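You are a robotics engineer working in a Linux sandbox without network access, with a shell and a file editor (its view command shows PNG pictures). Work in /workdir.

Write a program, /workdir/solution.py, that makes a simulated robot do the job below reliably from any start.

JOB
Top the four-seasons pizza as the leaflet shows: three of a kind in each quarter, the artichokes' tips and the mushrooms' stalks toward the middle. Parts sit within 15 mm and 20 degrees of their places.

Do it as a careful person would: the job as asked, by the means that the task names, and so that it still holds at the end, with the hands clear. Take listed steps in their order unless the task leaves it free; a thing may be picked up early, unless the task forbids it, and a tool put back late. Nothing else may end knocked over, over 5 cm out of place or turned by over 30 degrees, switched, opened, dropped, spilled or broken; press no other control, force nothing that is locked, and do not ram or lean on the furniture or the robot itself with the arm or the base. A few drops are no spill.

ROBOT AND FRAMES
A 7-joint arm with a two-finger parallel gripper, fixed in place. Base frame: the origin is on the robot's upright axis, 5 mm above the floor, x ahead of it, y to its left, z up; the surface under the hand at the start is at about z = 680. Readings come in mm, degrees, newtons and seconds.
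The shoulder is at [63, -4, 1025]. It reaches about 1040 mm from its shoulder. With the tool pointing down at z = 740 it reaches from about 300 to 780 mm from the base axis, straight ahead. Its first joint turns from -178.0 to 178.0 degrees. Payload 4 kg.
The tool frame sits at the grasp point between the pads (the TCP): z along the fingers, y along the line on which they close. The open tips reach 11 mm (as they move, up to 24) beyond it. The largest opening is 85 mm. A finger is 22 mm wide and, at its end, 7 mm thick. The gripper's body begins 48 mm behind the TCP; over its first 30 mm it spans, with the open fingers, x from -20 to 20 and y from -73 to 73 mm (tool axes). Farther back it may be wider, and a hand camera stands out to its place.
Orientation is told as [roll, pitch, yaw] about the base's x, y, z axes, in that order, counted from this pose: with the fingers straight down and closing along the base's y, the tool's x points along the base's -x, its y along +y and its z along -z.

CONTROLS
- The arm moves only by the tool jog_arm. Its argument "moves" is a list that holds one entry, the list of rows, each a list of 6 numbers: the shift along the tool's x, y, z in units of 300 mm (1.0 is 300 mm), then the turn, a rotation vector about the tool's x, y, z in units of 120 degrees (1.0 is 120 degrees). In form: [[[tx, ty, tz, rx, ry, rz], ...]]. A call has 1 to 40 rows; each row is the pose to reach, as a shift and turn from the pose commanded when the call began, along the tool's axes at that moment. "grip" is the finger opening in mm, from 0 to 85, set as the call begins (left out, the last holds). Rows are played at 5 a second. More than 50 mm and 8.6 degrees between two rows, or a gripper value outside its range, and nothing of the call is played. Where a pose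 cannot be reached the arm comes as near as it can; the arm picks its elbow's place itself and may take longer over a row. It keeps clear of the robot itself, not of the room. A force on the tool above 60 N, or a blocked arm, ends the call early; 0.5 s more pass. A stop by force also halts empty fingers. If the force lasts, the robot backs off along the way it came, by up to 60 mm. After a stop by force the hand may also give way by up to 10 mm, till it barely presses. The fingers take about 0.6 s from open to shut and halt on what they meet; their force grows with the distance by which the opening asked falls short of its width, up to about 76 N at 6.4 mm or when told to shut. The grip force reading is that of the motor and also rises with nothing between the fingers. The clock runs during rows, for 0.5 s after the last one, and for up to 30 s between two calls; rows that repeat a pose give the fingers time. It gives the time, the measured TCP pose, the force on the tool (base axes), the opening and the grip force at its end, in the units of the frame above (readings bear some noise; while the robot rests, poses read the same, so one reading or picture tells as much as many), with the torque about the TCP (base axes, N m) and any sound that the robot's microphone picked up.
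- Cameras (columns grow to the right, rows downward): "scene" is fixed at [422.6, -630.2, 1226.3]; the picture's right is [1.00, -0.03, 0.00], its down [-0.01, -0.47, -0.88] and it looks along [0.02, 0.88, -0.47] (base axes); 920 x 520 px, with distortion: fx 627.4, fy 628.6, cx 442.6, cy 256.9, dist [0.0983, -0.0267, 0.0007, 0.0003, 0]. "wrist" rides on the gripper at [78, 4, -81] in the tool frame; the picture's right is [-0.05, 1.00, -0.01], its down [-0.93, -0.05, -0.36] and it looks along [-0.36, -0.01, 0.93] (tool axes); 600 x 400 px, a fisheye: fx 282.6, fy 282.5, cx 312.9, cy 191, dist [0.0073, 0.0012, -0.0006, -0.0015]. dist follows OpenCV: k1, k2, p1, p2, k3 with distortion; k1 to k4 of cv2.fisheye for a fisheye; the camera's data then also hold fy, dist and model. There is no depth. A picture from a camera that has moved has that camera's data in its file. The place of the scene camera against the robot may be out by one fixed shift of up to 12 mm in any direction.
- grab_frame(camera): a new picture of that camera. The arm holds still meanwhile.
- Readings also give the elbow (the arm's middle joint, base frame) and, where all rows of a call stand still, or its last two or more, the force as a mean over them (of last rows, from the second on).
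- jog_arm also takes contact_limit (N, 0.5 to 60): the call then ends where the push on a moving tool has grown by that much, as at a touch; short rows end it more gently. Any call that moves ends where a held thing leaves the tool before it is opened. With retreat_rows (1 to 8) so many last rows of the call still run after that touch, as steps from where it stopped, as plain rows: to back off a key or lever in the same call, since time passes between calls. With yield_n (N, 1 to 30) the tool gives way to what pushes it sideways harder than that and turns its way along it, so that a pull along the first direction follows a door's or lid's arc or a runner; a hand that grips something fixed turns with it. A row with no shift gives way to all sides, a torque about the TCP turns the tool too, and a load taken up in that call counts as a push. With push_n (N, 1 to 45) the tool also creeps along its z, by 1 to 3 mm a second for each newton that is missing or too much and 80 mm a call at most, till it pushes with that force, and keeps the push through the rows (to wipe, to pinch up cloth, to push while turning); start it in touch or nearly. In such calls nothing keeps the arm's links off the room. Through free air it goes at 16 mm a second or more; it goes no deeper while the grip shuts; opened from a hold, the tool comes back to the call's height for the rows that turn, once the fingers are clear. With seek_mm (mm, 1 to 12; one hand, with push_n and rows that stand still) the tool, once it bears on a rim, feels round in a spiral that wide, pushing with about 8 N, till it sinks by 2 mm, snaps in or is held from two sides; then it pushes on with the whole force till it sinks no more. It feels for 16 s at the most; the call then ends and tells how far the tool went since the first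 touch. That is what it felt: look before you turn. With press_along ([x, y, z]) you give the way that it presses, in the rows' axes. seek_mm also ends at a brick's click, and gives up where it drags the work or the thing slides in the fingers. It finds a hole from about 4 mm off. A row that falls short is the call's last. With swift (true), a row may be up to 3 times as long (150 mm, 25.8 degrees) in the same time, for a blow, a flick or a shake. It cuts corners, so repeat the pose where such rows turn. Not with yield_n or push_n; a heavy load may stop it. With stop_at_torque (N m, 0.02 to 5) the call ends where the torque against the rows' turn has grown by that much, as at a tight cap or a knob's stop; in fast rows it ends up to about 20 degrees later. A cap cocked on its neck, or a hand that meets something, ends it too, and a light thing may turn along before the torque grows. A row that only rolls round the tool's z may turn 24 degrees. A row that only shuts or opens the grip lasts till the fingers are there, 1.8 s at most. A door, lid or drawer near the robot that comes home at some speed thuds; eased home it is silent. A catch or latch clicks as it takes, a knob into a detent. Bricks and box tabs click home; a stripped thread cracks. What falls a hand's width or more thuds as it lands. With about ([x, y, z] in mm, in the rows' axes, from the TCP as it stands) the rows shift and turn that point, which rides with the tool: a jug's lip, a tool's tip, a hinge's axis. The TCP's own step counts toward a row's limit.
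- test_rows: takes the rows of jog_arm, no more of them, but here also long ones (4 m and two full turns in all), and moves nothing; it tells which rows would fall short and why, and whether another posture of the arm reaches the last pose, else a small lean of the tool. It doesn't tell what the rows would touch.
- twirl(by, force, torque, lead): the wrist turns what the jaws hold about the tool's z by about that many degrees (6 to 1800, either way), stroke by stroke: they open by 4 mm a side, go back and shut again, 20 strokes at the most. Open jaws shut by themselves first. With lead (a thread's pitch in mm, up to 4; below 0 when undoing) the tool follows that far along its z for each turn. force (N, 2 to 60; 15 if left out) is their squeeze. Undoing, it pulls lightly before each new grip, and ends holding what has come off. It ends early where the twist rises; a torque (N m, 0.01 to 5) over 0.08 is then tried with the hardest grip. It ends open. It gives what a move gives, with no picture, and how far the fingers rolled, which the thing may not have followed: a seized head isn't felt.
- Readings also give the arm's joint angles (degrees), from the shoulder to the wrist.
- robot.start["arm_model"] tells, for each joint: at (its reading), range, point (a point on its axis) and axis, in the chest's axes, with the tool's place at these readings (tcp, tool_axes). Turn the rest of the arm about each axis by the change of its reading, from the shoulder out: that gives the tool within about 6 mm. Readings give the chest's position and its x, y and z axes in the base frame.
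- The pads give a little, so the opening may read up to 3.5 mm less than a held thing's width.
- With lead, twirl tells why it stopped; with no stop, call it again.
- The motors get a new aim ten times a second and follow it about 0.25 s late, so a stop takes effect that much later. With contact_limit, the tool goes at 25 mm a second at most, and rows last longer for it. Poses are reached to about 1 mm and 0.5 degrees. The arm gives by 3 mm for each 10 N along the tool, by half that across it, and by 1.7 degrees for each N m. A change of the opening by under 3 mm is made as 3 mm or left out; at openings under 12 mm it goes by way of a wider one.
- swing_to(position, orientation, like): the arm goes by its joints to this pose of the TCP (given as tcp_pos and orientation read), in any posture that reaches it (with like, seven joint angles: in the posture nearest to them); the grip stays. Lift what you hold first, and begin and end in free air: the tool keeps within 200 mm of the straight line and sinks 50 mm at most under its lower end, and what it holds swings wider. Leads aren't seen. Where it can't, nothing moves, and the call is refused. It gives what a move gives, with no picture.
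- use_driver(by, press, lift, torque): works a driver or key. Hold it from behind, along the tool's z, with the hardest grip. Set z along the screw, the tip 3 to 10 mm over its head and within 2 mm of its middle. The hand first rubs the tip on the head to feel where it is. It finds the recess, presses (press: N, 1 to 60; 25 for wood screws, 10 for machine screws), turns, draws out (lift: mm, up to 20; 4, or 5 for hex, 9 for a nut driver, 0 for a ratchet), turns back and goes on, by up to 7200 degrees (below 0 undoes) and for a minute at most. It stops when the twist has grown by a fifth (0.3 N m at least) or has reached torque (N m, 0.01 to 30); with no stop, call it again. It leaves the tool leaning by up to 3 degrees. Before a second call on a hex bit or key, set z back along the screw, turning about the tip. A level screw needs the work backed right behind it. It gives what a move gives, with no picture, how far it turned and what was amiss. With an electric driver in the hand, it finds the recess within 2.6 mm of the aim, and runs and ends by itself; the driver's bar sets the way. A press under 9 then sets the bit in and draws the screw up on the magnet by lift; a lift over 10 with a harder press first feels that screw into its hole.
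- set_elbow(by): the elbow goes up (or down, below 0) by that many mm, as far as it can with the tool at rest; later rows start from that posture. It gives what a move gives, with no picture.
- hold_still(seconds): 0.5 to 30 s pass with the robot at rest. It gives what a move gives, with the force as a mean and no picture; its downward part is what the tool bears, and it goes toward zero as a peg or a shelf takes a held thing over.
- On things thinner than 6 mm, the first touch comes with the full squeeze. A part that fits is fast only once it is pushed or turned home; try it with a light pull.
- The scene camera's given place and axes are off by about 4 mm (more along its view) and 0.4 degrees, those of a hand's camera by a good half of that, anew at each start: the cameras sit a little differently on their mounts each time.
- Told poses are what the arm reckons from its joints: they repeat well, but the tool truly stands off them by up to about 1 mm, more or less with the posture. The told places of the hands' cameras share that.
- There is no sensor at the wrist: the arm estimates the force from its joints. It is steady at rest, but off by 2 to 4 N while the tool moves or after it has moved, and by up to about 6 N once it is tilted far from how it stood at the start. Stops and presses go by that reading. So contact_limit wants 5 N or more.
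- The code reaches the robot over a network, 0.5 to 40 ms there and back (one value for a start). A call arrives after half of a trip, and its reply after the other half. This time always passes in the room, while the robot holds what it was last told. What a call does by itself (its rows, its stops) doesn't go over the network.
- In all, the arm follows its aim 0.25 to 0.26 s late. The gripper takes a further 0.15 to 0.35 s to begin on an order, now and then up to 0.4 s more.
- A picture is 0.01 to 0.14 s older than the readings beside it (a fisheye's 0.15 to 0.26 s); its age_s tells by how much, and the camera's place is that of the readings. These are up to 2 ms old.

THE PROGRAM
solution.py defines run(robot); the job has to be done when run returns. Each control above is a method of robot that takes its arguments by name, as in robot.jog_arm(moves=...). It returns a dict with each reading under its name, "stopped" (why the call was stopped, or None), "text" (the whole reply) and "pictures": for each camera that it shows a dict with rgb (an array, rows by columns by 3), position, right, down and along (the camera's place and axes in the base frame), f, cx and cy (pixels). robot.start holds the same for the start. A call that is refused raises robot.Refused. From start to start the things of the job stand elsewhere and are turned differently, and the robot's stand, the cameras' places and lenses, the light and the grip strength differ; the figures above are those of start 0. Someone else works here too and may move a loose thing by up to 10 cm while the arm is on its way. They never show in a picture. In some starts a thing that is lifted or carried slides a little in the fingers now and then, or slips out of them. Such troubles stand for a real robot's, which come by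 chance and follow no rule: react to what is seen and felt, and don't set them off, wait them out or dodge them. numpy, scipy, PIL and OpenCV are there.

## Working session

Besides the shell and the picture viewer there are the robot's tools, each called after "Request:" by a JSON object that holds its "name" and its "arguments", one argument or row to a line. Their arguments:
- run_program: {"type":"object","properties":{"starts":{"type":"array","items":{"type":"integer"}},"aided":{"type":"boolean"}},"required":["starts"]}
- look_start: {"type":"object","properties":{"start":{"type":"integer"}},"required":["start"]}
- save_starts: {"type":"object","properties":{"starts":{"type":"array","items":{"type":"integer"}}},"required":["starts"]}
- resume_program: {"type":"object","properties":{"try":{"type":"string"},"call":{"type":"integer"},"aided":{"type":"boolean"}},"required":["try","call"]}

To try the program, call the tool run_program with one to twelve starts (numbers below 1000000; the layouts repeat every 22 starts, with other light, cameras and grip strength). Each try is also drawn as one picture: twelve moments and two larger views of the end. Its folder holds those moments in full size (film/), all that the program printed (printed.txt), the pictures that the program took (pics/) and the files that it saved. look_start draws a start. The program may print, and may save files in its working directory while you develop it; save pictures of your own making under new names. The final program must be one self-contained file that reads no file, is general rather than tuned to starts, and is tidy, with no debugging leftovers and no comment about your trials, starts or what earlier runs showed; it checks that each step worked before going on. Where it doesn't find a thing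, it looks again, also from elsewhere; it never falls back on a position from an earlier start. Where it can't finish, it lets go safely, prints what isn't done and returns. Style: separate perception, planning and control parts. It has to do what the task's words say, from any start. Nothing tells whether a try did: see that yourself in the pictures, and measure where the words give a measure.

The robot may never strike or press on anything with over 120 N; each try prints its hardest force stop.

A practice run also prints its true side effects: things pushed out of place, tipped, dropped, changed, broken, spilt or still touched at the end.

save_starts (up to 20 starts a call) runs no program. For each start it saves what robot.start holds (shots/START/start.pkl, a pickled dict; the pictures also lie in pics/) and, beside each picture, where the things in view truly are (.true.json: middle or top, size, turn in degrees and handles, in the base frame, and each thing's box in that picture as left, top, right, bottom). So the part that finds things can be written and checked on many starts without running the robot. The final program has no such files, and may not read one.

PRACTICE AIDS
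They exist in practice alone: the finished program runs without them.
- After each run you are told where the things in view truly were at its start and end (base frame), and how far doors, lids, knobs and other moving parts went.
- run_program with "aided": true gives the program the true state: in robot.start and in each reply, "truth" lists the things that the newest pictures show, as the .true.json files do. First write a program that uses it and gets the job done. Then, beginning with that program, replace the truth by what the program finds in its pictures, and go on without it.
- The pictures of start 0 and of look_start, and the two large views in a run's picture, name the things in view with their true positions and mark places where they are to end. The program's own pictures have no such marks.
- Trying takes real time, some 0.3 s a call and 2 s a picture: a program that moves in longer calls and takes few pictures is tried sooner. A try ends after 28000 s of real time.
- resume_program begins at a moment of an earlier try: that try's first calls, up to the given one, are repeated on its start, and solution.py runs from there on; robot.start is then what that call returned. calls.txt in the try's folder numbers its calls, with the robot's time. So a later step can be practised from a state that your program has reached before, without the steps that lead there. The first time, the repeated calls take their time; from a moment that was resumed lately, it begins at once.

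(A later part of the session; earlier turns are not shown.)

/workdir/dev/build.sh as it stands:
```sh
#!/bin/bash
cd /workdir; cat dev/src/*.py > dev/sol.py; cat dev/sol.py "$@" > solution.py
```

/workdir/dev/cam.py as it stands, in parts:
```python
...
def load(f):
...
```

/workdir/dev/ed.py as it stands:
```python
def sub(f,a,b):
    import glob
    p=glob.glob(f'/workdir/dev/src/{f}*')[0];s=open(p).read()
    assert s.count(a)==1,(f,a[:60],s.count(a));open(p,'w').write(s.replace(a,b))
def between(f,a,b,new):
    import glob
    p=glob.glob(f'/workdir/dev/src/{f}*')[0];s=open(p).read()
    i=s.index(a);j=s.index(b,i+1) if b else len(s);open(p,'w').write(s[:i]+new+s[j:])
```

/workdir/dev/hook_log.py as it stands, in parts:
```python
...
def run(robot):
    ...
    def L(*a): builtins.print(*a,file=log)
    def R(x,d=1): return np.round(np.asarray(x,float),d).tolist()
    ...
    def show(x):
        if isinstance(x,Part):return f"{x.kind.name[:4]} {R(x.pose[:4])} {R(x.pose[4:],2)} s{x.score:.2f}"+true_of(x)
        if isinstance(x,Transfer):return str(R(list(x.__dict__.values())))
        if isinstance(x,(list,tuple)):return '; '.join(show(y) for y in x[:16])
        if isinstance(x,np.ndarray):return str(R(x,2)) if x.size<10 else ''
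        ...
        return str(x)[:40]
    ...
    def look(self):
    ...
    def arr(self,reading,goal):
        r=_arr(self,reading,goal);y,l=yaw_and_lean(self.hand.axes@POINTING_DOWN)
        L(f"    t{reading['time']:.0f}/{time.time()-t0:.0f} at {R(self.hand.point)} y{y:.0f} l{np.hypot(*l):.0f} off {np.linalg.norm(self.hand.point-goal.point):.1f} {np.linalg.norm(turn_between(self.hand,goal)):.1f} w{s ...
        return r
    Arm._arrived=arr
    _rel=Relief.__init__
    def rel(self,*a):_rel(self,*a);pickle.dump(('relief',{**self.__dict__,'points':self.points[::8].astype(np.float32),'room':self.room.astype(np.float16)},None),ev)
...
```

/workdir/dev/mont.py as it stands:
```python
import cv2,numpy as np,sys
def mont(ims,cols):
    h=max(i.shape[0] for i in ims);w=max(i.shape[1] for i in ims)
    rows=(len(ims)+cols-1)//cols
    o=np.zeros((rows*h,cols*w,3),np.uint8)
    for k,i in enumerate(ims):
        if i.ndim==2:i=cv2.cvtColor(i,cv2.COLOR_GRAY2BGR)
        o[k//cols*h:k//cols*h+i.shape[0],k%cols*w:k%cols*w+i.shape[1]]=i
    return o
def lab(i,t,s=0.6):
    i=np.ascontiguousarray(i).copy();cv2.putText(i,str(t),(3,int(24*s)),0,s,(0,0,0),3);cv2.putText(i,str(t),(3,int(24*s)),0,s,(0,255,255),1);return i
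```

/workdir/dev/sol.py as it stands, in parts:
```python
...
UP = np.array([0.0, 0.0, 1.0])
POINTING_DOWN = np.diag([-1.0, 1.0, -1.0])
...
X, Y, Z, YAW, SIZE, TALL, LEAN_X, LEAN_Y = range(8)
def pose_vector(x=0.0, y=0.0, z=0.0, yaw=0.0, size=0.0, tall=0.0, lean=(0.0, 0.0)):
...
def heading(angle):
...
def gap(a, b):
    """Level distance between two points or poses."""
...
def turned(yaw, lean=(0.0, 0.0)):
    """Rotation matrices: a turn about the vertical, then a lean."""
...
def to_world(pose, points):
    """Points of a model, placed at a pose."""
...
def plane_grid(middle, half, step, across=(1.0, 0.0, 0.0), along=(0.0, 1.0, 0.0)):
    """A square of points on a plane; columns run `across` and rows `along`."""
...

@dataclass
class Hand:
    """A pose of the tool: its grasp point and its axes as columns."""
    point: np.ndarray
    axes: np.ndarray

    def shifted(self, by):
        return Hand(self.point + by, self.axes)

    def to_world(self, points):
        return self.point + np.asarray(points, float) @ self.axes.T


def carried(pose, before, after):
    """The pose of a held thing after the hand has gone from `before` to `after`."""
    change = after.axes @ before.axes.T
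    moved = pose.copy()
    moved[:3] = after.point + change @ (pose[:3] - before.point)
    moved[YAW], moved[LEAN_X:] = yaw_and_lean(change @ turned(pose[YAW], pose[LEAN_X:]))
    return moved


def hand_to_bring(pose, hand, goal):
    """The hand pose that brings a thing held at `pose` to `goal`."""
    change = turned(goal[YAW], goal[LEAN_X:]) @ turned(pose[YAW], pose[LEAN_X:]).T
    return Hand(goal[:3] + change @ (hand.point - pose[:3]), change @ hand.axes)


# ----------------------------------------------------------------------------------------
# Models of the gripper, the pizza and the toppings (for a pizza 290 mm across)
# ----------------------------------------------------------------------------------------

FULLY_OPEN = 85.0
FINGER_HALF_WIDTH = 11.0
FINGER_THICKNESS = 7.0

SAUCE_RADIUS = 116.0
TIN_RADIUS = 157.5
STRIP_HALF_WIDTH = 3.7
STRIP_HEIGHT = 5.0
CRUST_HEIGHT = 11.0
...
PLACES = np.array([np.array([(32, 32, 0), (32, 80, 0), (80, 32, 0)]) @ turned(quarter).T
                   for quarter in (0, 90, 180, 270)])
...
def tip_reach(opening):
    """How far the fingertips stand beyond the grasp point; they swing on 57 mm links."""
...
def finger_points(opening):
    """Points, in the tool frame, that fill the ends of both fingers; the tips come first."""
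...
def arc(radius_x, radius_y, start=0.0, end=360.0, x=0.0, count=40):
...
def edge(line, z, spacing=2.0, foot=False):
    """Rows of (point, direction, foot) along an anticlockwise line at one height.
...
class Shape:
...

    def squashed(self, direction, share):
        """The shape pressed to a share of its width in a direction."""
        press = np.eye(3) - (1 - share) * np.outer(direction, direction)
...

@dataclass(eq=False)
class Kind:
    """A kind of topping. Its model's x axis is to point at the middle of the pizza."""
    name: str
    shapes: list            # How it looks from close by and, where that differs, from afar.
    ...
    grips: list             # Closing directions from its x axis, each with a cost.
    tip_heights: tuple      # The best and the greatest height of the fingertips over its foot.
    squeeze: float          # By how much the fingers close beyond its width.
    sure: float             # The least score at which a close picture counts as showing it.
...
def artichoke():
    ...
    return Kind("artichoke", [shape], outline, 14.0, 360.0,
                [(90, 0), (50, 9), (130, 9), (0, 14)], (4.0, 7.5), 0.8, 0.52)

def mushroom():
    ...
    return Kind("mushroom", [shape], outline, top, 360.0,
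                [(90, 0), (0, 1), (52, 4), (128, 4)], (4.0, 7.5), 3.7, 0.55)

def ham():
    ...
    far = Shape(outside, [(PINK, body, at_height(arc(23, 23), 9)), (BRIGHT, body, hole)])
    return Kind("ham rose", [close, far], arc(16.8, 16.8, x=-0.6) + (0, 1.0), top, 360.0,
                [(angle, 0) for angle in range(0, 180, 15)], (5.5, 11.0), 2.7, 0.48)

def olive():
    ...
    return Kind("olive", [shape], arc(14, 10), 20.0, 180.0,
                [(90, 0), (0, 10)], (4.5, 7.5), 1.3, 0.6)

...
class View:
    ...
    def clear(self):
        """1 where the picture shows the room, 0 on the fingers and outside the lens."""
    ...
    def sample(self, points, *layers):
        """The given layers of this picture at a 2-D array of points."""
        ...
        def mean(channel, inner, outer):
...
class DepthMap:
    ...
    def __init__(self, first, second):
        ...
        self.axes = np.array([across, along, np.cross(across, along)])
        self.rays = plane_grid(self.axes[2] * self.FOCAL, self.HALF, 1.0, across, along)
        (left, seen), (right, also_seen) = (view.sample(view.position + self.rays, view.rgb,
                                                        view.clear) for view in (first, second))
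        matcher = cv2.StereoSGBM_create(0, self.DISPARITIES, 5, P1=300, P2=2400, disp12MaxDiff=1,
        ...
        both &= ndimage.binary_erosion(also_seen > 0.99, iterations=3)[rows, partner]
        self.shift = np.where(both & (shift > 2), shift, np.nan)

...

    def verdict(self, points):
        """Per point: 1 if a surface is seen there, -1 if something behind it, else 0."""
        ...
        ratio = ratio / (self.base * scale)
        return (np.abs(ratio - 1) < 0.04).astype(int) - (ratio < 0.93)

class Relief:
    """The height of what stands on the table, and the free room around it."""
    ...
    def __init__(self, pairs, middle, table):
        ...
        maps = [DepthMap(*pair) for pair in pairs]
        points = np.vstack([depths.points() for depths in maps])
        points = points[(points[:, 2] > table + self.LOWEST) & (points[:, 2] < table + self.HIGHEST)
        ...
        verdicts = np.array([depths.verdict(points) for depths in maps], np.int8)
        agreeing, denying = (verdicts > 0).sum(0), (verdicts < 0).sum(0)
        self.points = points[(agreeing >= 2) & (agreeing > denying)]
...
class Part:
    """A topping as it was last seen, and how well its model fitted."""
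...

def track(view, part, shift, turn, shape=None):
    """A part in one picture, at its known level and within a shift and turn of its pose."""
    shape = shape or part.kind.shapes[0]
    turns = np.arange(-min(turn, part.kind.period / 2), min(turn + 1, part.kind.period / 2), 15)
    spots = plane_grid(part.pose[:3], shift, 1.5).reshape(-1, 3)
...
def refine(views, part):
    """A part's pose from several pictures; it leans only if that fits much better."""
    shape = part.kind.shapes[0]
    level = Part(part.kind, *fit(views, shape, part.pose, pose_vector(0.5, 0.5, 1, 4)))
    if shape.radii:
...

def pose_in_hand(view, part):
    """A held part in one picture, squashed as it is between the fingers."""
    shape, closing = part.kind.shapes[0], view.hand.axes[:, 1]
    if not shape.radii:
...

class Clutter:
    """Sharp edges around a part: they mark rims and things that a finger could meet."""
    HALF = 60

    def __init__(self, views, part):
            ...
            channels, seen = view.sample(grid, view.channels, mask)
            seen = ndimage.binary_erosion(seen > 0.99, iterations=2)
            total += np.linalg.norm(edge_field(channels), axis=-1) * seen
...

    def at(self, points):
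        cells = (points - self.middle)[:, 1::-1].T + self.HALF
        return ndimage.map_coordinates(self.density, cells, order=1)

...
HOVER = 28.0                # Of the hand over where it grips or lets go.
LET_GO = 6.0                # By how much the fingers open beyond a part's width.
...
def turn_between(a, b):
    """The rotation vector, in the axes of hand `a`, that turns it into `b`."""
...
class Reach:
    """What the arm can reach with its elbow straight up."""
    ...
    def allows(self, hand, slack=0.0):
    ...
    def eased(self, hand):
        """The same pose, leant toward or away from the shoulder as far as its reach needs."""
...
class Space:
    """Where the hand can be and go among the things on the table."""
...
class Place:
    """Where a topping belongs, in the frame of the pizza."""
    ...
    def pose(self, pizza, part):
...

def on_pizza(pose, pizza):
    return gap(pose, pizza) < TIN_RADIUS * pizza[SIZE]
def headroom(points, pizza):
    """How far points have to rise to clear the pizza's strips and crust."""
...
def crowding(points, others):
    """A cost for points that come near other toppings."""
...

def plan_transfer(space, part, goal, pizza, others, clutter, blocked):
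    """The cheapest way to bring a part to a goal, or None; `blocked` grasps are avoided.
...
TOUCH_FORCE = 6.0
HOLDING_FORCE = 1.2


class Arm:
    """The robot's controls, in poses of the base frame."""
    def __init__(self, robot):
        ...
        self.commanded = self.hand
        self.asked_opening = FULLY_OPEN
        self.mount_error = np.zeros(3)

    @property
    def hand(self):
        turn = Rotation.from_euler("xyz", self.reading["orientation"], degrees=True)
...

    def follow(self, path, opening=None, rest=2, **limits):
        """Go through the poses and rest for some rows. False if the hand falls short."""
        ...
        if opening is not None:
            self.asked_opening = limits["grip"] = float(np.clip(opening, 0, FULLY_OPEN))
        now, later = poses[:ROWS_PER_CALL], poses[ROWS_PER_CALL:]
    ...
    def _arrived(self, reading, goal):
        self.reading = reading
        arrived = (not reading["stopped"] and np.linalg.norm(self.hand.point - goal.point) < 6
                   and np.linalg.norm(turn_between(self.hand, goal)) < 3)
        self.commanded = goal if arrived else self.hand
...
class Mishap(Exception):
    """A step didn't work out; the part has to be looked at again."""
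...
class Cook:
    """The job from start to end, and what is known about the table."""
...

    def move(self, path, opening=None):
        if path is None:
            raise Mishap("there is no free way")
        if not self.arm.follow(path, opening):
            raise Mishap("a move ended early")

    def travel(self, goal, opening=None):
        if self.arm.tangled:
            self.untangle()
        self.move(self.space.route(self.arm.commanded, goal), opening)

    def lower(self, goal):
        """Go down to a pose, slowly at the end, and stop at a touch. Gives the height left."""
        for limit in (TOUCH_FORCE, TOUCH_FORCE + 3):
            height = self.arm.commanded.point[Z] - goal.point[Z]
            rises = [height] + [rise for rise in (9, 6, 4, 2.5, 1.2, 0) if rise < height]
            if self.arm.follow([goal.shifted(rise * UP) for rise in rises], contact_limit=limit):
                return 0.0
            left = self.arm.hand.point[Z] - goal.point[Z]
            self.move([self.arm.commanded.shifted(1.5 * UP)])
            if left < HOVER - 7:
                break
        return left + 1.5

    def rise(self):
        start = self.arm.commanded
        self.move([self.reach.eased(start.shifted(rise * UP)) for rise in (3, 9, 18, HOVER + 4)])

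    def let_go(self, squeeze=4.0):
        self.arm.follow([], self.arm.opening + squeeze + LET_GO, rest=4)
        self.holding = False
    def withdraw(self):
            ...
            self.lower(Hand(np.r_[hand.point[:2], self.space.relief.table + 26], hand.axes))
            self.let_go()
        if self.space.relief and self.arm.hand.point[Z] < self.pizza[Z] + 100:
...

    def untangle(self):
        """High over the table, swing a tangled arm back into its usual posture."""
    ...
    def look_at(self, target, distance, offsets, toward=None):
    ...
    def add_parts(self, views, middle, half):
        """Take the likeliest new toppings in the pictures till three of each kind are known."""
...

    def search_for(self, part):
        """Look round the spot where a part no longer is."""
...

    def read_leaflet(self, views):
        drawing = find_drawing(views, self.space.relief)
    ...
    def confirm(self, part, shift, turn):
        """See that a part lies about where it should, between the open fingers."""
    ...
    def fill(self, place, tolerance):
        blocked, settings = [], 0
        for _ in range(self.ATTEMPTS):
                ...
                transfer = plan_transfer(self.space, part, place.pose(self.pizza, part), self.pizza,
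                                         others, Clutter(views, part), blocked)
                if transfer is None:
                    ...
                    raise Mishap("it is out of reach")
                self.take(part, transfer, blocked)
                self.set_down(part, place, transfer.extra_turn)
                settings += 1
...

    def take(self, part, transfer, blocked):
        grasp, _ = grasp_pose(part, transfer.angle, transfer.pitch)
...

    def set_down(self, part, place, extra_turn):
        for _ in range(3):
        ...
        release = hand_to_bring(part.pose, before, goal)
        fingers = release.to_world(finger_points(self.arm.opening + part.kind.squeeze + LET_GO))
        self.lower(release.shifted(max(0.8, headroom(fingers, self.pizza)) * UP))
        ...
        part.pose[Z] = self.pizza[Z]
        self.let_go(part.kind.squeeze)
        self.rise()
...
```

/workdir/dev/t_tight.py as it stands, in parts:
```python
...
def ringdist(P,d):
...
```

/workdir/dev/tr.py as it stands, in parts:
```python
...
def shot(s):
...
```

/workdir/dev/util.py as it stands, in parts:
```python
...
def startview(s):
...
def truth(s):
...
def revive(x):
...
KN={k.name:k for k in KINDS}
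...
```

```bash
cd /workdir/dev; cp -r src /tmp/src_before_grip; cat > /tmp/e1.py <<'E'
import sys;sys.path.insert(0,'/workdir/dev')
from ed import *
# models
between('10','\n    def squashed','\n\n@dataclass(eq=False)\nclass Kind','')
sub('10','''    tip_heights: tuple      # The best and the greatest height of the fingertips over its foot.
    squeeze: float          # By how much the fingers close beyond its width.''','''    tip_height: float       # Of the gripping fingertips over its foot.
    squeeze: float          # By how much the fingers first close beyond its width.''')
sub('10','[(90, 0), (50, 9), (130, 9), (0, 14)], (4.0, 7.5), 0.8, 0.52)','[(90, 0), (70, 5), (110, 5), (50, 9), (130, 9), (0, 12), (25, 15), (155, 15)],\n                4.5, 0.0, 0.52)')
sub('10','[(90, 0), (0, 1), (52, 4), (128, 4)], (4.0, 7.5), 3.7, 0.55)','[(90, 0), (0, 1), (52, 4), (128, 4), (22, 8), (158, 8)], 4.5, 1.0, 0.55)')
sub('10','''arc(16.8, 16.8, x=-0.6) + (0, 1.0), top, 360.0,
                [(angle, 0) for angle in range(0, 180, 15)], (5.5, 11.0), 2.7, 0.48)''','''arc(17.6, 17.6), top, 360.0,
                [(angle, 0) for angle in range(0, 180, 20)], 6.0, 1.1, 0.48)''')
sub('10','[(90, 0), (0, 10)], (4.5, 7.5), 1.3, 0.6)','[(90, 0), (0, 10)], 4.5, 0.6, 0.6)')
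between('40','\n\ndef pose_in_hand','\n\nclass Clutter','')
sub('40','''def track(view, part, shift, turn, shape=None):''','def track(view, part, shift, turn):')
sub('40','    shape = shape or part.kind.shapes[0]\n','    shape = part.kind.shapes[0]\n')
sub('40','seen = ndimage.binary_erosion(seen > 0.99, iterations=2)','seen = ndimage.binary_erosion(seen > 0.99, iterations=4)')
sub('40','''        cells = (points - self.middle)[:, 1::-1].T + self.HALF
''','''        cells = np.moveaxis(points - self.middle, -1, 0)[1::-1] + self.HALF
''')
# memory
sub('35','''        self.rays = plane_grid(self.axes[2] * self.FOCAL, self.HALF, 1.0, across, along)
        (left, seen), (right, also_seen) = (view.sample(view.position + self.rays, view.rgb,
''','''        (left, seen), (right, also_seen) = (view.sample(view.position + self.rays(1), view.rgb,
''')
between('35','        self.shift = np.where','    def verdict','''        self.shift = np.where(both & (shift > 2), shift, np.nan).astype(np.float32)

    def rays(self, step):
        return plane_grid(self.axes[2] * self.FOCAL, self.HALF, step, *self.axes[:2])

    def points(self, lowest, highest):
        points = self.origin + self.rays(2) * (self.base / self.shift[::2, ::2, None])
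        return points[(points[..., 2] > lowest) & (points[..., 2] < highest)]

''')
between('35','        points = np.vstack([depths.points()','        agreeing, denying','''        points = np.vstack([depths.points(table + self.LOWEST, table + self.HIGHEST)
                            for depths in maps])
        points = points[np.abs(points[:, :2] - middle[:2]).max(1) < self.HALF]
        verdicts = np.array([depths.verdict(points) for depths in maps])
''')
sub('35','.astype(int) - (ratio < 0.93)','.astype(np.int8) - (ratio < 0.93)')
# transfer
between('60','@dataclass\nclass Transfer','def on_pizza','''@dataclass
class Transfer:
    """A way to take a part and to set it down."""
    way: tuple              # The angle, pitch and shift that grasp_pose() takes.
    opening: float
    extra_turn: float       # By how much it is set down turned from its goal.
    cost: float


def grasp_pose(part, angle, pitch, shift):
    """The hand round a part, and the part's width between the fingers.

    They close at an angle to the part, pitched about that line and shifted across it.
    """
    frame = turned(part.pose[YAW], part.pose[LEAN_X:])
    axes = frame @ turned(angle - 90, pitch * heading(angle)[:2]) @ POINTING_DOWN
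    outline = to_world(part.pose, part.kind.footprint)
    along = outline @ axes[:, 1]
    ends = along.min(), along.max()
    middle = np.mean([outline[np.abs(along - end) < 1.5].mean(0) for end in ends], 0)
    middle += axes[:, 1] * (np.mean(ends) - middle @ axes[:, 1])
    slope, width = axes[:, 0] @ frame[:, 2], np.ptp(along)
    contact = np.clip(shift - 14 * slope, -6, 6)
    height = part.kind.tip_height + abs(slope) * FINGER_HALF_WIDTH + slope * contact
    return Hand(middle + height * frame[:, 2] - axes @ (contact, 0, tip_reach(width)), axes), width


def between_pads(part, hand):
    """The middle and width of a part along the line on which the pads close.

    Its turn is known only roughly, so the width is taken at its largest.
    """
    rim = part.kind.footprint + 0.6 * part.kind.height * UP
    spans = []
    for turn in (-3, 0, 3):
        x, y, _ = ((to_world(part.pose + pose_vector(yaw=turn), rim) - hand.point) @ hand.axes).T
        spans.append(y[np.abs(x) < np.abs(x).min() + FINGER_HALF_WIDTH + 1.5])
    widest = max(spans, key=np.ptp)
    return (widest.min() + widest.max()) / 2, np.ptp(widest)


''')
between('60','def plan_transfer',None,'''def plan_transfer(space, part, goal, pizza, others, clutter, failed):
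    """The cheapest way to bring a part to a goal, or None; `failed` grasps are avoided.

    Where the arm can't turn the part far enough in one go, it is turned as far as it can be.
    """
    def weigh(way, extra_turn, cost):
        grasp, width = grasp_pose(part, *way)
        release = hand_to_bring(part.pose, grasp, goal + pose_vector(yaw=extra_turn))
        fingers = release.to_world(finger_points(width + LET_GO))
        taking, opening = _best_opening(grasp, width, pizza, others, clutter)
        repeats = sum(abs(grasp.axes[:, 1] @ hand.axes[:, 1]) > 0.95
                      and gap(grasp.point, hand.point) < 25 for hand in failed)
        cost += taking + 2 * headroom(fingers, pizza) + crowding(fingers, others) + 25 * repeats
        return Transfer(way, opening, extra_turn, cost)

    for shortfall in (0, 30, -30, 60, -60, 90, -90, 135, -135, 180):
        options = []
        for (angle, cost), flip, extra_turn in itertools.product(
                part.kind.grips, (0, 180), shortfall + np.arange(0, 360, part.kind.period)):
            pitches = _pitches(space, part, angle + flip, goal + pose_vector(yaw=extra_turn))
            for (pitch, strain), shift in itertools.product(pitches, (0, 5, -5)):
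                options.append(weigh((angle + flip, pitch, shift), extra_turn,
                                     cost + strain + abs(shift)))
        if options:
            return min(options, key=lambda option: option.cost)
    return None


def _pitches(space, part, angle, goal):
    """Pitches at which the hand can both take a part and set it down, each with a cost."""
    for pitch in (0, 10, -10, 18, -18, 26, -26, 34, -34, 42, -42):
        grasp, _ = grasp_pose(part, angle, pitch, 0)
        hands = [hand.shifted(rise * UP) for hand in (grasp, hand_to_bring(part.pose, grasp, goal))
                 for rise in (0, HOVER)]
        if all(space.reach.allows(hand) for hand in hands):
            room = min(space.room(hand) for hand in hands)
            if room > -4:
                yield pitch, 0.3 * abs(pitch) + 1.5 * max(0, space.MARGIN - room)
            if room > space.MARGIN:
                return


def _best_opening(grasp, width, pizza, others, clutter):
    """The cost of lowering the fingers round a part, and the opening that is best for it."""
    options = []
    for play, cost in ((14, 0), (9, 2), (5.5, 7)):
        fingers = grasp.to_world(finger_points(width + play))
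        if on_pizza(grasp.point, pizza):
            cost += 5 * headroom(fingers, pizza)
        else:
            area = clutter.area_met(grasp, width, width + play)
            cost += 1.5 * np.sqrt(area) + 0.12 * area
        options.append((cost + crowding(fingers, others), width + play))
    return min(options)


''')
between('40','    def at(self, points)',None,'''    def area_met(self, hand, width, opening):
        """How much of the ground that closing fingers sweep lies on or behind a sharp edge."""
        side, x, y = np.meshgrid((1, -1), np.arange(-FINGER_HALF_WIDTH, FINGER_HALF_WIDTH + 1),
                                 np.arange(opening / 2 + FINGER_THICKNESS, width / 2, -1))
        points = hand.to_world(np.stack([x, side * y, np.full_like(x, tip_reach(opening))], -1))
        cells = np.moveaxis(points - self.middle, -1, 0)[1::-1] + self.HALF
        density = ndimage.map_coordinates(self.density, cells, order=1)
        return np.maximum.accumulate(density[..., ::-1] ** 2, axis=-1).sum()


''')
# arm
sub('70','HOLDING_FORCE = 1.2\n','FELT_FORCE = 0.22       # The mean grip force that empty fingers don\'t reach.\nHOLDING_FORCE = 0.42    # The mean grip force that is enough to lift a topping.\n')
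between('70','    @property\n    def grip_force','    @property\n    def joints','')
sub('70','''    def follow(self''','''    def feel(self):
        """The mean of several grip force readings; a light grip is within the noise of one."""
        forces = []
        for _ in range(4):
            self.follow([], rest=1)
            forces.append(self.reading["grasp_force"])
        return float(np.mean(forces))

    def follow(self''')
sub('70','''        self.asked_opening = FULLY_OPEN
''','')
sub('70','self.asked_opening = limits["grip"]','limits["grip"]')
sub('70','''goal.point) < 6
                   and np.linalg.norm(turn_between(self.hand, goal)) < 3)''','''goal.point) < 10
                   and np.linalg.norm(turn_between(self.hand, goal)) < 4)''')
# cook
between('80','    def move(self','    def travel','''    def move(self, path, opening=None):
        """Go through poses that end in free air, where the hand stands as it was told."""
        if path is None:
            raise Mishap("there is no free way")
        arrived = self.arm.follow(path, opening)
        self.arm.commanded = self.arm.hand
        if not arrived:
            raise Mishap("a move ended early")

''')
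between('80','    def lower(self','    def rise','''    def lower(self, goal):
        """Go down to a pose, slowly at the end, or to just over what the hand meets.

        Gives the height that is left.
        """
        for limit in (TOUCH_FORCE, TOUCH_FORCE + 3):
            height = self.arm.commanded.point[Z] - goal.point[Z]
            rises = [height] + [rise for rise in (10, 7.5, 5.5, 4, 2.5, 1.2, 0) if rise < height]
            arrived = self.arm.follow([goal.shifted(rise * UP) for rise in rises], contact_limit=limit)
            left = self.arm.hand.point[Z] - goal.point[Z]
            if arrived and left < 0.9:
                return 0.0
            self.move([goal.shifted((left + 4) * UP)])
            if left < HOVER - 7:
                break
        self.move([goal.shifted((left + 0.5) * UP)])
        return left + 0.5

''')
between('80','    def let_go','    def untangle','''    def let_go(self):
        self.arm.follow([], self.arm.opening + LET_GO + 1, rest=4)
        self.holding = False

    def withdraw(self):
        """Put down what is held, where the hand is, and lift the hand clear."""
        if self.holding:
            hand = self.arm.commanded
            with contextlib.suppress(Mishap):
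                self.lower(Hand(np.r_[hand.point[:2], self.space.relief.table + 28], hand.axes))
            self.let_go()
        if self.space.relief and self.arm.hand.point[Z] < self.pizza[Z] + 100:
            with contextlib.suppress(Mishap):
                self.rise()

''')
between('80','    def search_for','    def read_leaflet','''    def search_for(self, part, came_from=None):
        """Look round the spot where a part no longer is, and back along the way it came."""
        self.parts.remove(part)
        known = len(self.parts)
        end = part.pose if came_from is None else came_from
        for point in np.linspace(part.pose[:2], end[:2], int(gap(part.pose, end) / 260 + 1.7)):
            spot = np.r_[point, self.pizza[Z]]
            with contextlib.suppress(Mishap):
                self.add_parts(self.look_at(spot, 270, self.SQUARE), spot, 190)
            if any(new.kind is part.kind for new in self.parts[known:]):
                return

''')
sub('80','blocked, settings = [], 0','failed, settings = [], 0')
sub('80','Clutter(views, part), blocked)','Clutter(views, part), failed)')
sub('80','''                self.take(part, transfer, blocked)
''','''                self.take(part, transfer, failed)
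''')
between('80','    def take(self','    def set_down','''    def take(self, part, transfer, failed):
        """Grip a part; where a finger meets the rim of its dish, grip it above the rim."""
        grasp, _ = grasp_pose(part, *transfer.way)
        self.travel(self.reach.eased(grasp.shifted(HOVER * UP)), transfer.opening)
        self.confirm(part, 4.5, 0)
        grasp, width = grasp_pose(part, *transfer.way)
        # The fingers grow longer as they close, so the open ones feel ahead by that much.
        growth = tip_reach(width) - tip_reach(transfer.opening)
        left = self.lower(grasp.shifted(-growth * UP))
        try:
            if part.kind.tip_height + left > part.kind.height - 1:
                raise Mishap("a finger met something beside it")
            self.move([grasp.shifted(left * UP)])
            self.confirm(part, 4.5, 0)
            self.grip(part, transfer.opening)
        except Mishap:
            failed.append(grasp)
            raise

    def grip(self, part, opening):
        """Close lightly on a part, a little further each time, till the fingers feel it.

        They open in between, because they make no small steps.
        """
        middle, width = between_pads(part, self.arm.hand)
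        for squeeze in part.kind.squeeze + 0.35 * np.arange(10):
            steady = self.arm.follow([], width - squeeze, rest=4)
            force = self.arm.feel()
            if force > (HOLDING_FORCE if steady else FELT_FORCE):
                self.holding = True
                part.pose[:3] -= middle * self.arm.hand.axes[:, 1]
                return
            self.arm.follow([], opening, rest=4)
            if not steady:
                break
        raise Mishap("the fingers closed on nothing")

    def carry(self, part, goal):
        """Carry a part to over a goal and see how it lies in the fingers. Gives the picture."""
        before = self.arm.hand
        over = self.reach.eased(hand_to_bring(part.pose, before, goal).shifted(HOVER * UP))
        there = False
        with contextlib.suppress(Mishap):
            if before.point[Z] < self.pizza[Z] + 45:
                self.rise()
            self.travel(over)
            there = True
        part.pose = carried(part.pose, before, self.arm.hand)
        view = self.arm.look()
        seen = track(view, part, 9, 30)
        if (seen.score < part.kind.sure or not there) and self.arm.feel() < FELT_FORCE:
            self.holding = False
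            self.search_for(part, before.point)
            raise Mishap("it slipped out of the fingers")
        if seen.score > part.kind.sure:
            part.pose = seen.pose
        return view if there else None

''')
sub('80','self.arm.opening + part.kind.squeeze + LET_GO','self.arm.opening + LET_GO + 1')
sub('80','self.let_go(part.kind.squeeze)','self.let_go()')
E
python3 /tmp/e1.py && python3 - <<'E'
p='/workdir/dev/hook_log.py';s=open(p).read()
s=s.replace("str(R(list(x.__dict__.values())))","str(R([*x.way,x.opening,x.extra_turn,x.cost]))")
s=s.replace("w{self.asked_opening:.1f}/{self.opening} g{self.grip_force}","w{S.get('ask',85):.1f}/{self.opening} g{reading['grasp_force']}")
s=s.replace("""        r=_arr(self,reading,goal);""","""        r=_arr(self,reading,goal)
        if S.get('feel') is not None:S['feel'].append(f"{reading['grasp_force']}"+'!'*(not r));return r
        """)
s=s.replace("    _rel=Relief.__init__","""    _fo=Arm.follow
    def fo(self,path,opening=None,*a,**k):
        if opening is not None:S['ask']=opening
        return _fo(self,path,opening,*a,**k)
    Arm.follow=fo
    _fe=Arm.feel
    def fe(self):
        S['feel']=[];r=_fe(self);L(f"  feel {S.get('ask',85):.1f} {self.opening} {r:.2f}",*S['feel']);S['feel']=None;return r
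    Arm.feel=fe
    _lo=Cook.lower
    def lo(self,goal):
        r=_lo(self,goal)
        if r:L(f"  LEFT {r:.1f}")
        return r
    Cook.lower=lo
    _rel=Relief.__init__""")
open(p,'w').write(s)
E
cd /workdir; cat > dev/t_a.py <<'E'
from util import *
from t_tight import ringdist
C=revive(pickle.load(open('dev/cases.pkl','rb')));cnt={}
for c in C:
    d,T=tr.shot(c['s']);sp=Space(Reach(d),startview(c['s']));P=[t for t in truth(c['s']) if t['name']=='pizza base'][0]
    pz=pose_vector(*P['centre'][:2],c['pose'][2]+10,P['yaw'],c['pose'][SIZE],.95)
    p=Part(KN[c['kind']],c['pose'],1)
    if on_pizza(p.pose,pz):continue
    t0=time.time();x=plan_transfer(sp,p,Place(p.kind,PLACES[0,0]).pose(pz,p),pz,[],Clutter(c['views'],p),[]);t0=time.time()-t0
    if not x:print('none');continue
    g,W=grasp_pose(p,*x.way);F=g.to_world(finger_points(x.opening)[:42]);r=ringdist(F,c['dish'])
    if c['edge']<0 or x.way[2] or x.opening-W<8:print(c['s'],c['kind'][:4],round(c['edge']),x.way,round(x.opening-W,1),round(x.cost),'finger to edge',round(r.max() if c['edge']<0 else r.min(),1),f'{t0:.1f}s')
    else:cnt[round(x.opening-W)]=cnt.get(round(x.opening-W),0)+1
print(cnt)
E
python3 dev/t_a.py
```

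```text
1 arti -37 (70, 0, 0) 9.0 21 finger to edge -21.0 0.3s
1 mush -29 (128, 0, 5) 14.0 14 finger to edge -14.4 0.2s
11 arti -17 (90, 10, 0) 5.5 40 finger to edge 5.0 0.3s
11 mush -32 (0, 0, 0) 14.0 2 finger to edge -15.4 0.2s
11 oliv -21 (180, 0, -5) 14.0 19 finger to edge -11.3 0.2s
13 arti -43 (90, 0, 0) 14.0 1 finger to edge -13.7 0.3s
13 mush -34 (180, -10, 0) 9.0 6 finger to edge -9.5 0.2s
13 ham  -20 (120, 0, -5) 5.5 28 finger to edge 3.3 0.3s
13 oliv -26 (180, 0, 0) 14.0 11 finger to edge -8.3 0.1s
20 mush -47 (270, 0, 0) 14.0 0 finger to edge -20.7 0.2s
20 ham  -22 (180, 0, -5) 14.0 6 finger to edge -10.1 0.3s
20 oliv -20 (90, 0, 0) 5.5 34 finger to edge 0.2 0.1s
5 arti -31 (290, 0, 0) 9.0 14 finger to edge -11.2 0.3s
5 arti -47 (90, 0, 0) 14.0 11 finger to edge -19.7 0.2s
5 oliv -25 (90, 0, -5) 9.0 21 finger to edge -5.2 0.1s
7 arti -27 (0, 0, -5) 14.0 21 finger to edge -9.2 0.3s
7 mush -34 (52, 0, 0) 14.0 5 finger to edge -9.1 0.2s
7 mush -34 (52, 0, 0) 9.0 19 finger to edge -6.0 0.2s
{14: 46, 9: 5}
```

```bash
cd /workdir; bash dev/build.sh dev/hook_log.py; python3 -m pyflakes dev/sol.py 2>&1 | head; grep -n "grip_force\|tip_heights\|span(\|pose_in_hand\|asked_opening" dev/sol.py
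```

```text
python3.13: No module named pyflakes
```

Request:
{"name": "run_program", "arguments": {
  "starts": [11,17,20,6,7,8],
  "aided": true
}}

```text
start 11: the program ran to its end; ended at 652 s after 466 calls; force stops 0; side effects: none; picture: runs/015_start11/film.png
truly, at the start (base frame, mm): artichoke quarter middle [649.0, 388.0, 825.0], turned -157.0 degrees; artichoke quarter middle [677.0, 623.0, 821.0], turned 53.0 degrees; artichoke quarter middle [364.0, 365.0, 821.0], turned 132.0 degrees; mushroom slice middle [645.0, -346.0, 821.0], turned 90.0 degrees; mushroom slice middle [455.0, 714.0, 821.0], turned 110.0 degrees; mushroom slice middle [664.0, -136.0, 825.0], turned -2.0 degrees; ham rose middle [348.0, 461.0, 823.0], turned -167.0 degrees; ham rose middle [422.0, -129.0, 823.0], turned 151.0 degrees; ham rose middle [766.0, -155.0, 823.0], turned 179.0 degrees; olive middle [674.0, -221.0, 829.0], turned -158.0 degrees; olive middle [299.0, 579.0, 825.0], turned 159.0 degrees; olive middle [444.0, -258.0, 825.0], turned 58.0 degrees; pizza base middle [552.0, 156.0, 829.0], turned -91.0 degrees; pizza tin middle [552.0, 156.0, 823.0], turned -91.0 degrees; mushroom dish middle [596.0, -125.0, 822.0], turned -82.0 degrees
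truly, at the end (base frame, mm): artichoke quarter middle [628.0, 125.0, 834.0], turned 157.0 degrees; artichoke quarter middle [581.0, 125.0, 834.0], turned 135.0 degrees; artichoke quarter middle [582.0, 79.0, 834.0], turned 111.0 degrees; mushroom slice middle [628.0, 187.0, 834.0], turned -159.0 degrees; mushroom slice middle [584.0, 188.0, 834.0], turned -135.0 degrees; mushroom slice middle [584.0, 233.0, 834.0], turned -112.0 degrees; ham rose middle [520.0, 188.0, 836.0], turned -52.0 degrees; ham rose middle [474.0, 188.0, 836.0], turned -25.0 degrees; ham rose middle [522.0, 234.0, 836.0], turned -73.0 degrees; olive middle [521.0, 125.0, 837.0], turned -137.0 degrees; olive middle [473.0, 126.0, 837.0], turned 25.0 degrees; olive middle [519.0, 79.0, 837.0], turned 67.0 degrees; pizza base middle [552.0, 156.0, 829.0], turned -91.0 degrees; pizza tin middle [552.0, 156.0, 823.0], turned -91.0 degrees; mushroom dish middle [596.0, -125.0, 822.0], turned -82.0 degrees; pizza leaflet middle [885.0, 91.0, 946.0], turned -82.0 degrees
artichoke: it slipped out of the fingers
mushroom: the fingers closed on nothing
All twelve toppings are in their places.

start 17: the program ran to its end; ended at 607 s after 435 calls; force stops 0; side effects: none; picture: runs/015_start17/film.png
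truly, at the start (base frame, mm): artichoke quarter middle [225.0, 307.0, 704.0], turned -26.0 degrees; artichoke quarter middle [335.0, 440.0, 707.0], turned 36.0 degrees; artichoke quarter middle [413.0, 526.0, 707.0], turned 39.0 degrees; mushroom slice middle [679.0, 79.0, 707.0], turned 0.0 degrees; mushroom slice middle [413.0, 706.0, 704.0], turned 21.0 degrees; mushroom slice middle [495.0, -85.0, 704.0], turned -31.0 degrees; ham rose middle [452.0, -25.0, 706.0], turned -149.0 degrees; ham rose middle [623.0, -65.0, 709.0], turned -179.0 degrees; ham rose middle [196.0, 617.0, 706.0], turned -41.0 degrees; olive middle [262.0, 581.0, 711.0], turned 49.0 degrees; olive middle [661.0, -155.0, 707.0], turned -46.0 degrees; olive middle [272.0, 526.0, 711.0], turned 126.0 degrees; olive dish middle [262.0, 550.0, 704.0], turned 109.0 degrees; artichoke dish middle [364.0, 459.0, 704.0], turned -58.0 degrees; portion ring middle [80.0, 718.0, 702.0], turned 0.0 degrees; colour button middle [187.0, 743.0, 705.0], turned -5.0 degrees
truly, at the end (base frame, mm): artichoke quarter middle [500.0, 216.0, 715.0], turned 136.0 degrees; artichoke quarter middle [540.0, 216.0, 715.0], turned 159.0 degrees; artichoke quarter middle [500.0, 174.0, 715.0], turned 112.0 degrees; mushroom slice middle [542.0, 271.0, 715.0], turned -156.0 degrees; mushroom slice middle [499.0, 269.0, 715.0], turned -135.0 degrees; mushroom slice middle [499.0, 313.0, 715.0], turned -113.0 degrees; ham rose middle [443.0, 312.0, 717.0], turned -71.0 degrees; ham rose middle [444.0, 270.0, 717.0], turned -52.0 degrees; ham rose middle [403.0, 270.0, 717.0], turned -22.0 degrees; olive middle [446.0, 173.0, 718.0], turned 73.0 degrees; olive middle [445.0, 215.0, 718.0], turned 47.0 degrees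; olive middle [404.0, 215.0, 718.0], turned 22.0 degrees; pizza base middle [473.0, 243.0, 710.0], turned 0.0 degrees; pizza tin middle [473.0, 243.0, 705.0], turned 0.0 degrees; mushroom dish middle [594.0, 63.0, 704.0], turned -73.0 degrees; artichoke dish middle [390.0, 411.0, 704.0], turned -49.0 degrees
artichoke: it slipped out of the fingers
All twelve toppings are in their places.

start 20: the program ran to its end; ended at 751 s after 513 calls; force stops 0; side effects: none; picture: runs/015_start20/film.png
truly, at the start (base frame, mm): artichoke quarter middle [501.0, -609.0, 676.0], turned -71.0 degrees; artichoke quarter middle [767.0, 46.0, 676.0], turned 40.0 degrees; artichoke quarter middle [675.0, 98.0, 676.0], turned 99.0 degrees; mushroom slice middle [18.0, -564.0, 675.0], turned -120.0 degrees; mushroom slice middle [209.0, -457.0, 679.0], turned -116.0 degrees; mushroom slice middle [459.0, 73.0, 675.0], turned -103.0 degrees; ham rose middle [66.0, -535.0, 677.0], turned -36.0 degrees; ham rose middle [180.0, -587.0, 681.0], turned -25.0 degrees; ham rose middle [348.0, -753.0, 677.0], turned 176.0 degrees; olive middle [772.0, -59.0, 679.0], turned -66.0 degrees; olive middle [531.0, 54.0, 683.0], turned 131.0 degrees; olive middle [684.0, -145.0, 679.0], turned 96.0 degrees; artichoke dish middle [531.0, -84.0, 677.0], turned -120.0 degrees; pizza leaflet middle [707.0, -374.0, 805.0], turned -121.0 degrees; olive dish middle [625.0, 17.0, 677.0], turned 53.0 degrees; pizza base middle [405.0, -309.0, 682.0], turned -141.0 degrees
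truly, at the end (base frame, mm): artichoke quarter middle [366.0, -377.0, 686.0], turned 60.0 degrees; artichoke quarter middle [399.0, -347.0, 686.0], turned 82.0 degrees; artichoke quarter middle [431.0, -374.0, 686.0], turned 106.0 degrees; mushroom slice middle [445.0, -313.0, 686.0], turned 174.0 degrees; mushroom slice middle [472.0, -348.0, 686.0], turned 151.0 degrees; mushroom slice middle [477.0, -287.0, 686.0], turned -162.0 degrees; ham rose middle [381.0, -236.0, 688.0], turned -74.0 degrees; ham rose middle [407.0, -269.0, 688.0], turned -101.0 degrees; ham rose middle [443.0, -241.0, 688.0], turned -126.0 degrees; olive middle [331.0, -332.0, 689.0], turned -177.0 degrees; olive middle [336.0, -270.0, 689.0], turned 153.0 degrees; olive middle [364.0, -304.0, 689.0], turned -7.0 degrees; pizza base middle [405.0, -309.0, 682.0], turned -141.0 degrees; pizza tin middle [405.0, -309.0, 677.0], turned -141.0 degrees; mushroom dish middle [267.0, -488.0, 677.0], turned -117.0 degrees; pizza leaflet middle [707.0, -374.0, 805.0], turned -121.0 degrees
ham rose: its place wasn't reached
ham rose: it wasn't where it had been seen
All twelve toppings are in their places.

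start 6: the program ran to its end; ended at 2605 s after 2231 calls; force stops 1, the hardest at 60 N; side effects: none; picture: runs/015_start6/film.png
truly, at the start (base frame, mm): artichoke quarter middle [177.0, 624.0, 714.0], turned -6.0 degrees; artichoke quarter middle [49.0, 508.0, 710.0], turned -70.0 degrees; artichoke quarter middle [228.0, 810.0, 710.0], turned -175.0 degrees; mushroom slice middle [646.0, 315.0, 714.0], turned -178.0 degrees; mushroom slice middle [506.0, 260.0, 714.0], turned -144.0 degrees; mushroom slice middle [763.0, 309.0, 710.0], turned 10.0 degrees; ham rose middle [563.0, 391.0, 715.0], turned -95.0 degrees; ham rose middle [-71.0, 652.0, 711.0], turned 83.0 degrees; ham rose middle [699.0, 379.0, 715.0], turned -27.0 degrees; olive middle [588.0, 160.0, 713.0], turned -126.0 degrees; olive middle [55.0, 671.0, 717.0], turned -120.0 degrees; olive middle [20.0, 664.0, 717.0], turned -79.0 degrees; pizza base middle [349.0, 495.0, 716.0], turned -1.0 degrees; pizza tin middle [349.0, 495.0, 711.0], turned -1.0 degrees; mushroom dish middle [520.0, 353.0, 711.0], turned -23.0 degrees
truly, at the end (base frame, mm): artichoke quarter middle [379.0, 570.0, 721.0], turned -110.0 degrees; artichoke quarter middle [375.0, 525.0, 721.0], turned -135.0 degrees; artichoke quarter middle [425.0, 526.0, 721.0], turned -159.0 degrees; mushroom slice middle [273.0, 527.0, 720.0], turned -23.0 degrees; mushroom slice middle [485.0, 257.0, 714.0], turned 164.0 degrees; mushroom slice middle [318.0, 527.0, 720.0], turned -45.0 degrees; ham rose middle [271.0, 465.0, 722.0], turned 19.0 degrees; ham rose middle [318.0, 465.0, 722.0], turned 41.0 degrees; ham rose middle [317.0, 419.0, 722.0], turned 67.0 degrees; olive middle [379.0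, 418.0, 724.0], turned -64.0 degrees; olive middle [426.0, 465.0, 724.0], turned -17.0 degrees; olive middle [379.0, 463.0, 724.0], turned 137.0 degrees; pizza base middle [348.0, 495.0, 716.0], turned -1.0 degrees; pizza tin middle [347.0, 496.0, 711.0], turned -1.0 degrees; artichoke dish middle [155.0, 612.0, 711.0], turned -42.0 degrees; mushroom dish middle [499.0, 351.0, 711.0], turned -23.0 degrees
mushroom: it slipped out of the fingers
mushroom: it slipped out of the fingers
mushroom: it slipped out of the fingers
mushroom: it wasn't where it had been seen
mushroom: it wasn't where it had been seen
mushroom: it wasn't where it had been seen
mushroom: the fingers closed on nothing
mushroom: it slipped out of the fingers
mushroom: it slipped out of the fingers
mushroom: the fingers closed on nothing
mushroom: the fingers closed on nothing
mushroom: the fingers closed on nothing
mushroom: the fingers closed on nothing
mushroom: the fingers closed on nothing
ham rose: it wasn't where it had been seen
mushroom: the fingers closed on nothing
mushroom: the fingers closed on nothing
mushroom: the fingers closed on nothing
mushroom: the fingers closed on nothing
mushroom: the fingers closed on nothing
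mushroom: the fingers closed on nothing
mushroom: the fingers closed on nothing
mushroom: it slipped out of the fingers
mushroom: the fingers closed on nothing
mushroom: the fingers closed on nothing
mushroom: the fingers closed on nothing
mushroom: the fingers closed on nothing
mushroom: it slipped out of the fingers
mushroom: it wasn't where it had been seen
mushroom: the fingers closed on nothing
mushroom: the fingers closed on nothing
Not done: these places are empty or off: mushroom.

start 7: the program ran to its end; ended at 2089 s after 1430 calls; force stops 0; side effects: none; picture: runs/015_start7/film.png
truly, at the start (base frame, mm): artichoke quarter middle [62.0, 457.0, 843.0], turned 159.0 degrees; artichoke quarter middle [229.0, 538.0, 847.0], turned 68.0 degrees; artichoke quarter middle [274.0, 780.0, 843.0], turned -46.0 degrees; mushroom slice middle [482.0, 101.0, 847.0], turned 64.0 degrees; mushroom slice middle [558.0, 52.0, 847.0], turned 124.0 degrees; mushroom slice middle [599.0, 256.0, 847.0], turned -117.0 degrees; ham rose middle [539.0, 171.0, 849.0], turned -146.0 degrees; ham rose middle [-38.0, 550.0, 845.0], turned -18.0 degrees; ham rose middle [646.0, 80.0, 849.0], turned 172.0 degrees; olive middle [169.0, 742.0, 850.0], turned -128.0 degrees; olive middle [744.0, 88.0, 846.0], turned -71.0 degrees; olive middle [675.0, 344.0, 846.0], turned -109.0 degrees; pizza base middle [375.0, 384.0, 850.0], turned -57.0 degrees; artichoke dish middle [213.0, 559.0, 844.0], turned -42.0 degrees; pizza tin middle [375.0, 384.0, 844.0], turned -57.0 degrees; olive dish middle [106.0, 653.0, 844.0], turned 139.0 degrees
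truly, at the end (base frame, mm): artichoke quarter middle [417.0, 376.0, 855.0], turned 167.0 degrees; artichoke quarter middle [458.0, 403.0, 855.0], turned -170.0 degrees; artichoke quarter middle [274.0, 780.0, 843.0], turned -46.0 degrees; mushroom slice middle [427.0, 455.0, 855.0], turned -126.0 degrees; mushroom slice middle [357.0, 471.0, 855.0], turned -78.0 degrees; mushroom slice middle [384.0, 430.0, 855.0], turned -104.0 degrees; ham rose middle [329.0, 395.0, 857.0], turned -13.0 degrees; ham rose middle [289.0, 369.0, 857.0], turned 10.0 degrees; ham rose middle [304.0, 435.0, 857.0], turned -41.0 degrees; olive middle [323.0, 314.0, 858.0], turned 53.0 degrees; olive middle [391.0, 300.0, 858.0], turned -76.0 degrees; olive middle [365.0, 341.0, 858.0], turned -108.0 degrees; pizza base middle [375.0, 384.0, 850.0], turned -57.0 degrees; pizza tin middle [375.0, 384.0, 844.0], turned -57.0 degrees; artichoke dish middle [213.0, 559.0, 844.0], turned -42.0 degrees; pizza leaflet middle [553.0, 644.0, 983.0], turned -38.0 degrees
artichoke: the fingers closed on nothing
artichoke: it wasn't between the fingers
artichoke: it wasn't between the fingers
artichoke: it wasn't between the fingers
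artichoke: it wasn't between the fingers
artichoke: it wasn't between the fingers
artichoke: it wasn't between the fingers
artichoke: it wasn't between the fingers
artichoke: it wasn't between the fingers
mushroom: it slipped out of the fingers
mushroom: it wasn't where it had been seen
mushroom: it wasn't where it had been seen
mushroom: it slipped out of the fingers
mushroom: it wasn't where it had been seen
mushroom: it wasn't where it had been seen
mushroom: it slipped out of the fingers
mushroom: it slipped out of the fingers
artichoke: it wasn't between the fingers
artichoke: it wasn't between the fingers
artichoke: it wasn't between the fingers
artichoke: it wasn't between the fingers
artichoke: it wasn't between the fingers
artichoke: it wasn't between the fingers
artichoke: it wasn't between the fingers
artichoke: it wasn't between the fingers
mushroom: it slipped out of the fingers
mushroom: it slipped out of the fingers
mushroom: it slipped out of the fingers
mushroom: it slipped out of the fingers
mushroom: it slipped out of the fingers
mushroom: it slipped out of the fingers
mushroom: it slipped out of the fingers
artichoke: it wasn't between the fingers
artichoke: it wasn't between the fingers
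artichoke: it wasn't between the fingers
artichoke: it wasn't between the fingers
artichoke: it wasn't between the fingers
artichoke: it wasn't between the fingers
artichoke: it wasn't between the fingers
artichoke: it wasn't between the fingers
Not done: these places are empty or off: artichoke.

start 8: the program ran to its end; ended at 972 s after 758 calls; force stops 0; side effects: none; picture: runs/015_start8/film.png
truly, at the start (base frame, mm): artichoke quarter middle [358.0, 474.0, 696.0], turned 98.0 degrees; artichoke quarter middle [503.0, 573.0, 692.0], turned -123.0 degrees; artichoke quarter middle [406.0, 528.0, 696.0], turned -104.0 degrees; mushroom slice middle [483.0, 8.0, 692.0], turned -136.0 degrees; mushroom slice middle [694.0, 140.0, 696.0], turned 146.0 degrees; mushroom slice middle [772.0, 202.0, 692.0], turned 95.0 degrees; ham rose middle [167.0, 639.0, 694.0], turned -7.0 degrees; ham rose middle [380.0, 629.0, 698.0], turned -153.0 degrees; ham rose middle [845.0, 148.0, 694.0], turned 17.0 degrees; olive middle [103.0, 598.0, 696.0], turned 12.0 degrees; olive middle [697.0, -141.0, 696.0], turned -51.0 degrees; olive middle [895.0, 24.0, 696.0], turned -84.0 degrees; pizza base middle [515.0, 293.0, 699.0], turned -21.0 degrees; pizza tin middle [515.0, 293.0, 694.0], turned -21.0 degrees; mushroom dish middle [646.0, 98.0, 692.0], turned -57.0 degrees; artichoke dish middle [377.0, 473.0, 692.0], turned -46.0 degrees
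truly, at the end (base frame, mm): artichoke quarter middle [569.0, 350.0, 704.0], turned -134.0 degrees; artichoke quarter middle [551.0, 310.0, 704.0], turned -158.0 degrees; artichoke quarter middle [593.0, 294.0, 704.0], turned -180.0 degrees; mushroom slice middle [497.0, 332.0, 704.0], turned -65.0 degrees; mushroom slice middle [514.0, 372.0, 704.0], turned -88.0 degrees; mushroom slice middle [456.0, 346.0, 704.0], turned -44.0 degrees; ham rose middle [479.0, 279.0, 706.0], turned 22.0 degrees; ham rose middle [461.0, 235.0, 706.0], turned 42.0 degrees; ham rose middle [435.0, 291.0, 706.0], turned 2.0 degrees; olive middle [103.0, 598.0, 696.0], turned 12.0 degrees; olive middle [532.0, 254.0, 708.0], turned -62.0 degrees; olive middle [573.0, 239.0, 708.0], turned -13.0 degrees; pizza base middle [515.0, 293.0, 699.0], turned -21.0 degrees; pizza tin middle [515.0, 293.0, 694.0], turned -21.0 degrees; artichoke dish middle [378.0, 474.0, 692.0], turned -46.0 degrees; sealed water bottle middle [208.0, 470.0, 789.0], turned -13.0 degrees
olive: it wasn't between the fingers
olive: it wasn't between the fingers
olive: it wasn't between the fingers
olive: it wasn't between the fingers
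olive: it wasn't between the fingers
olive: it wasn't between the fingers
olive: it wasn't between the fingers
olive: it wasn't between the fingers
olive: it wasn't between the fingers
olive: it wasn't between the fingers
olive: it wasn't between the fingers
olive: it wasn't between the fingers
olive: it wasn't between the fingers
olive: it wasn't between the fingers
olive: it wasn't between the fingers
olive: it wasn't between the fingers
olive: it wasn't between the fingers
olive: it wasn't between the fingers
olive: it wasn't between the fingers
olive: it wasn't between the fingers
olive: it wasn't between the fingers
olive: it wasn't between the fingers
olive: it wasn't between the fingers
olive: it wasn't between the fingers
olive: it wasn't between the fingers
olive: it wasn't between the fingers
olive: it wasn't between the fingers
olive: it wasn't between the fingers
olive: it wasn't between the fingers
olive: it wasn't between the fingers
olive: it wasn't between the fingers
olive: it wasn't between the fingers
olive: it wasn't between the fingers
olive: it wasn't between the fingers
olive: it wasn't between the fingers
olive: it wasn't between the fingers
olive: it wasn't between the fingers
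olive: it wasn't between the fingers
olive: it wasn't between the fingers
olive: it wasn't between the fingers
olive: it wasn't between the fingers
olive: it wasn't between the fingers
olive: it wasn't between the fingers
olive: it wasn't between the fingers
olive: it wasn't between the fingers
olive: it wasn't between the fingers
olive: it wasn't between the fingers
Not done: these places are empty or off: olive, olive.
```

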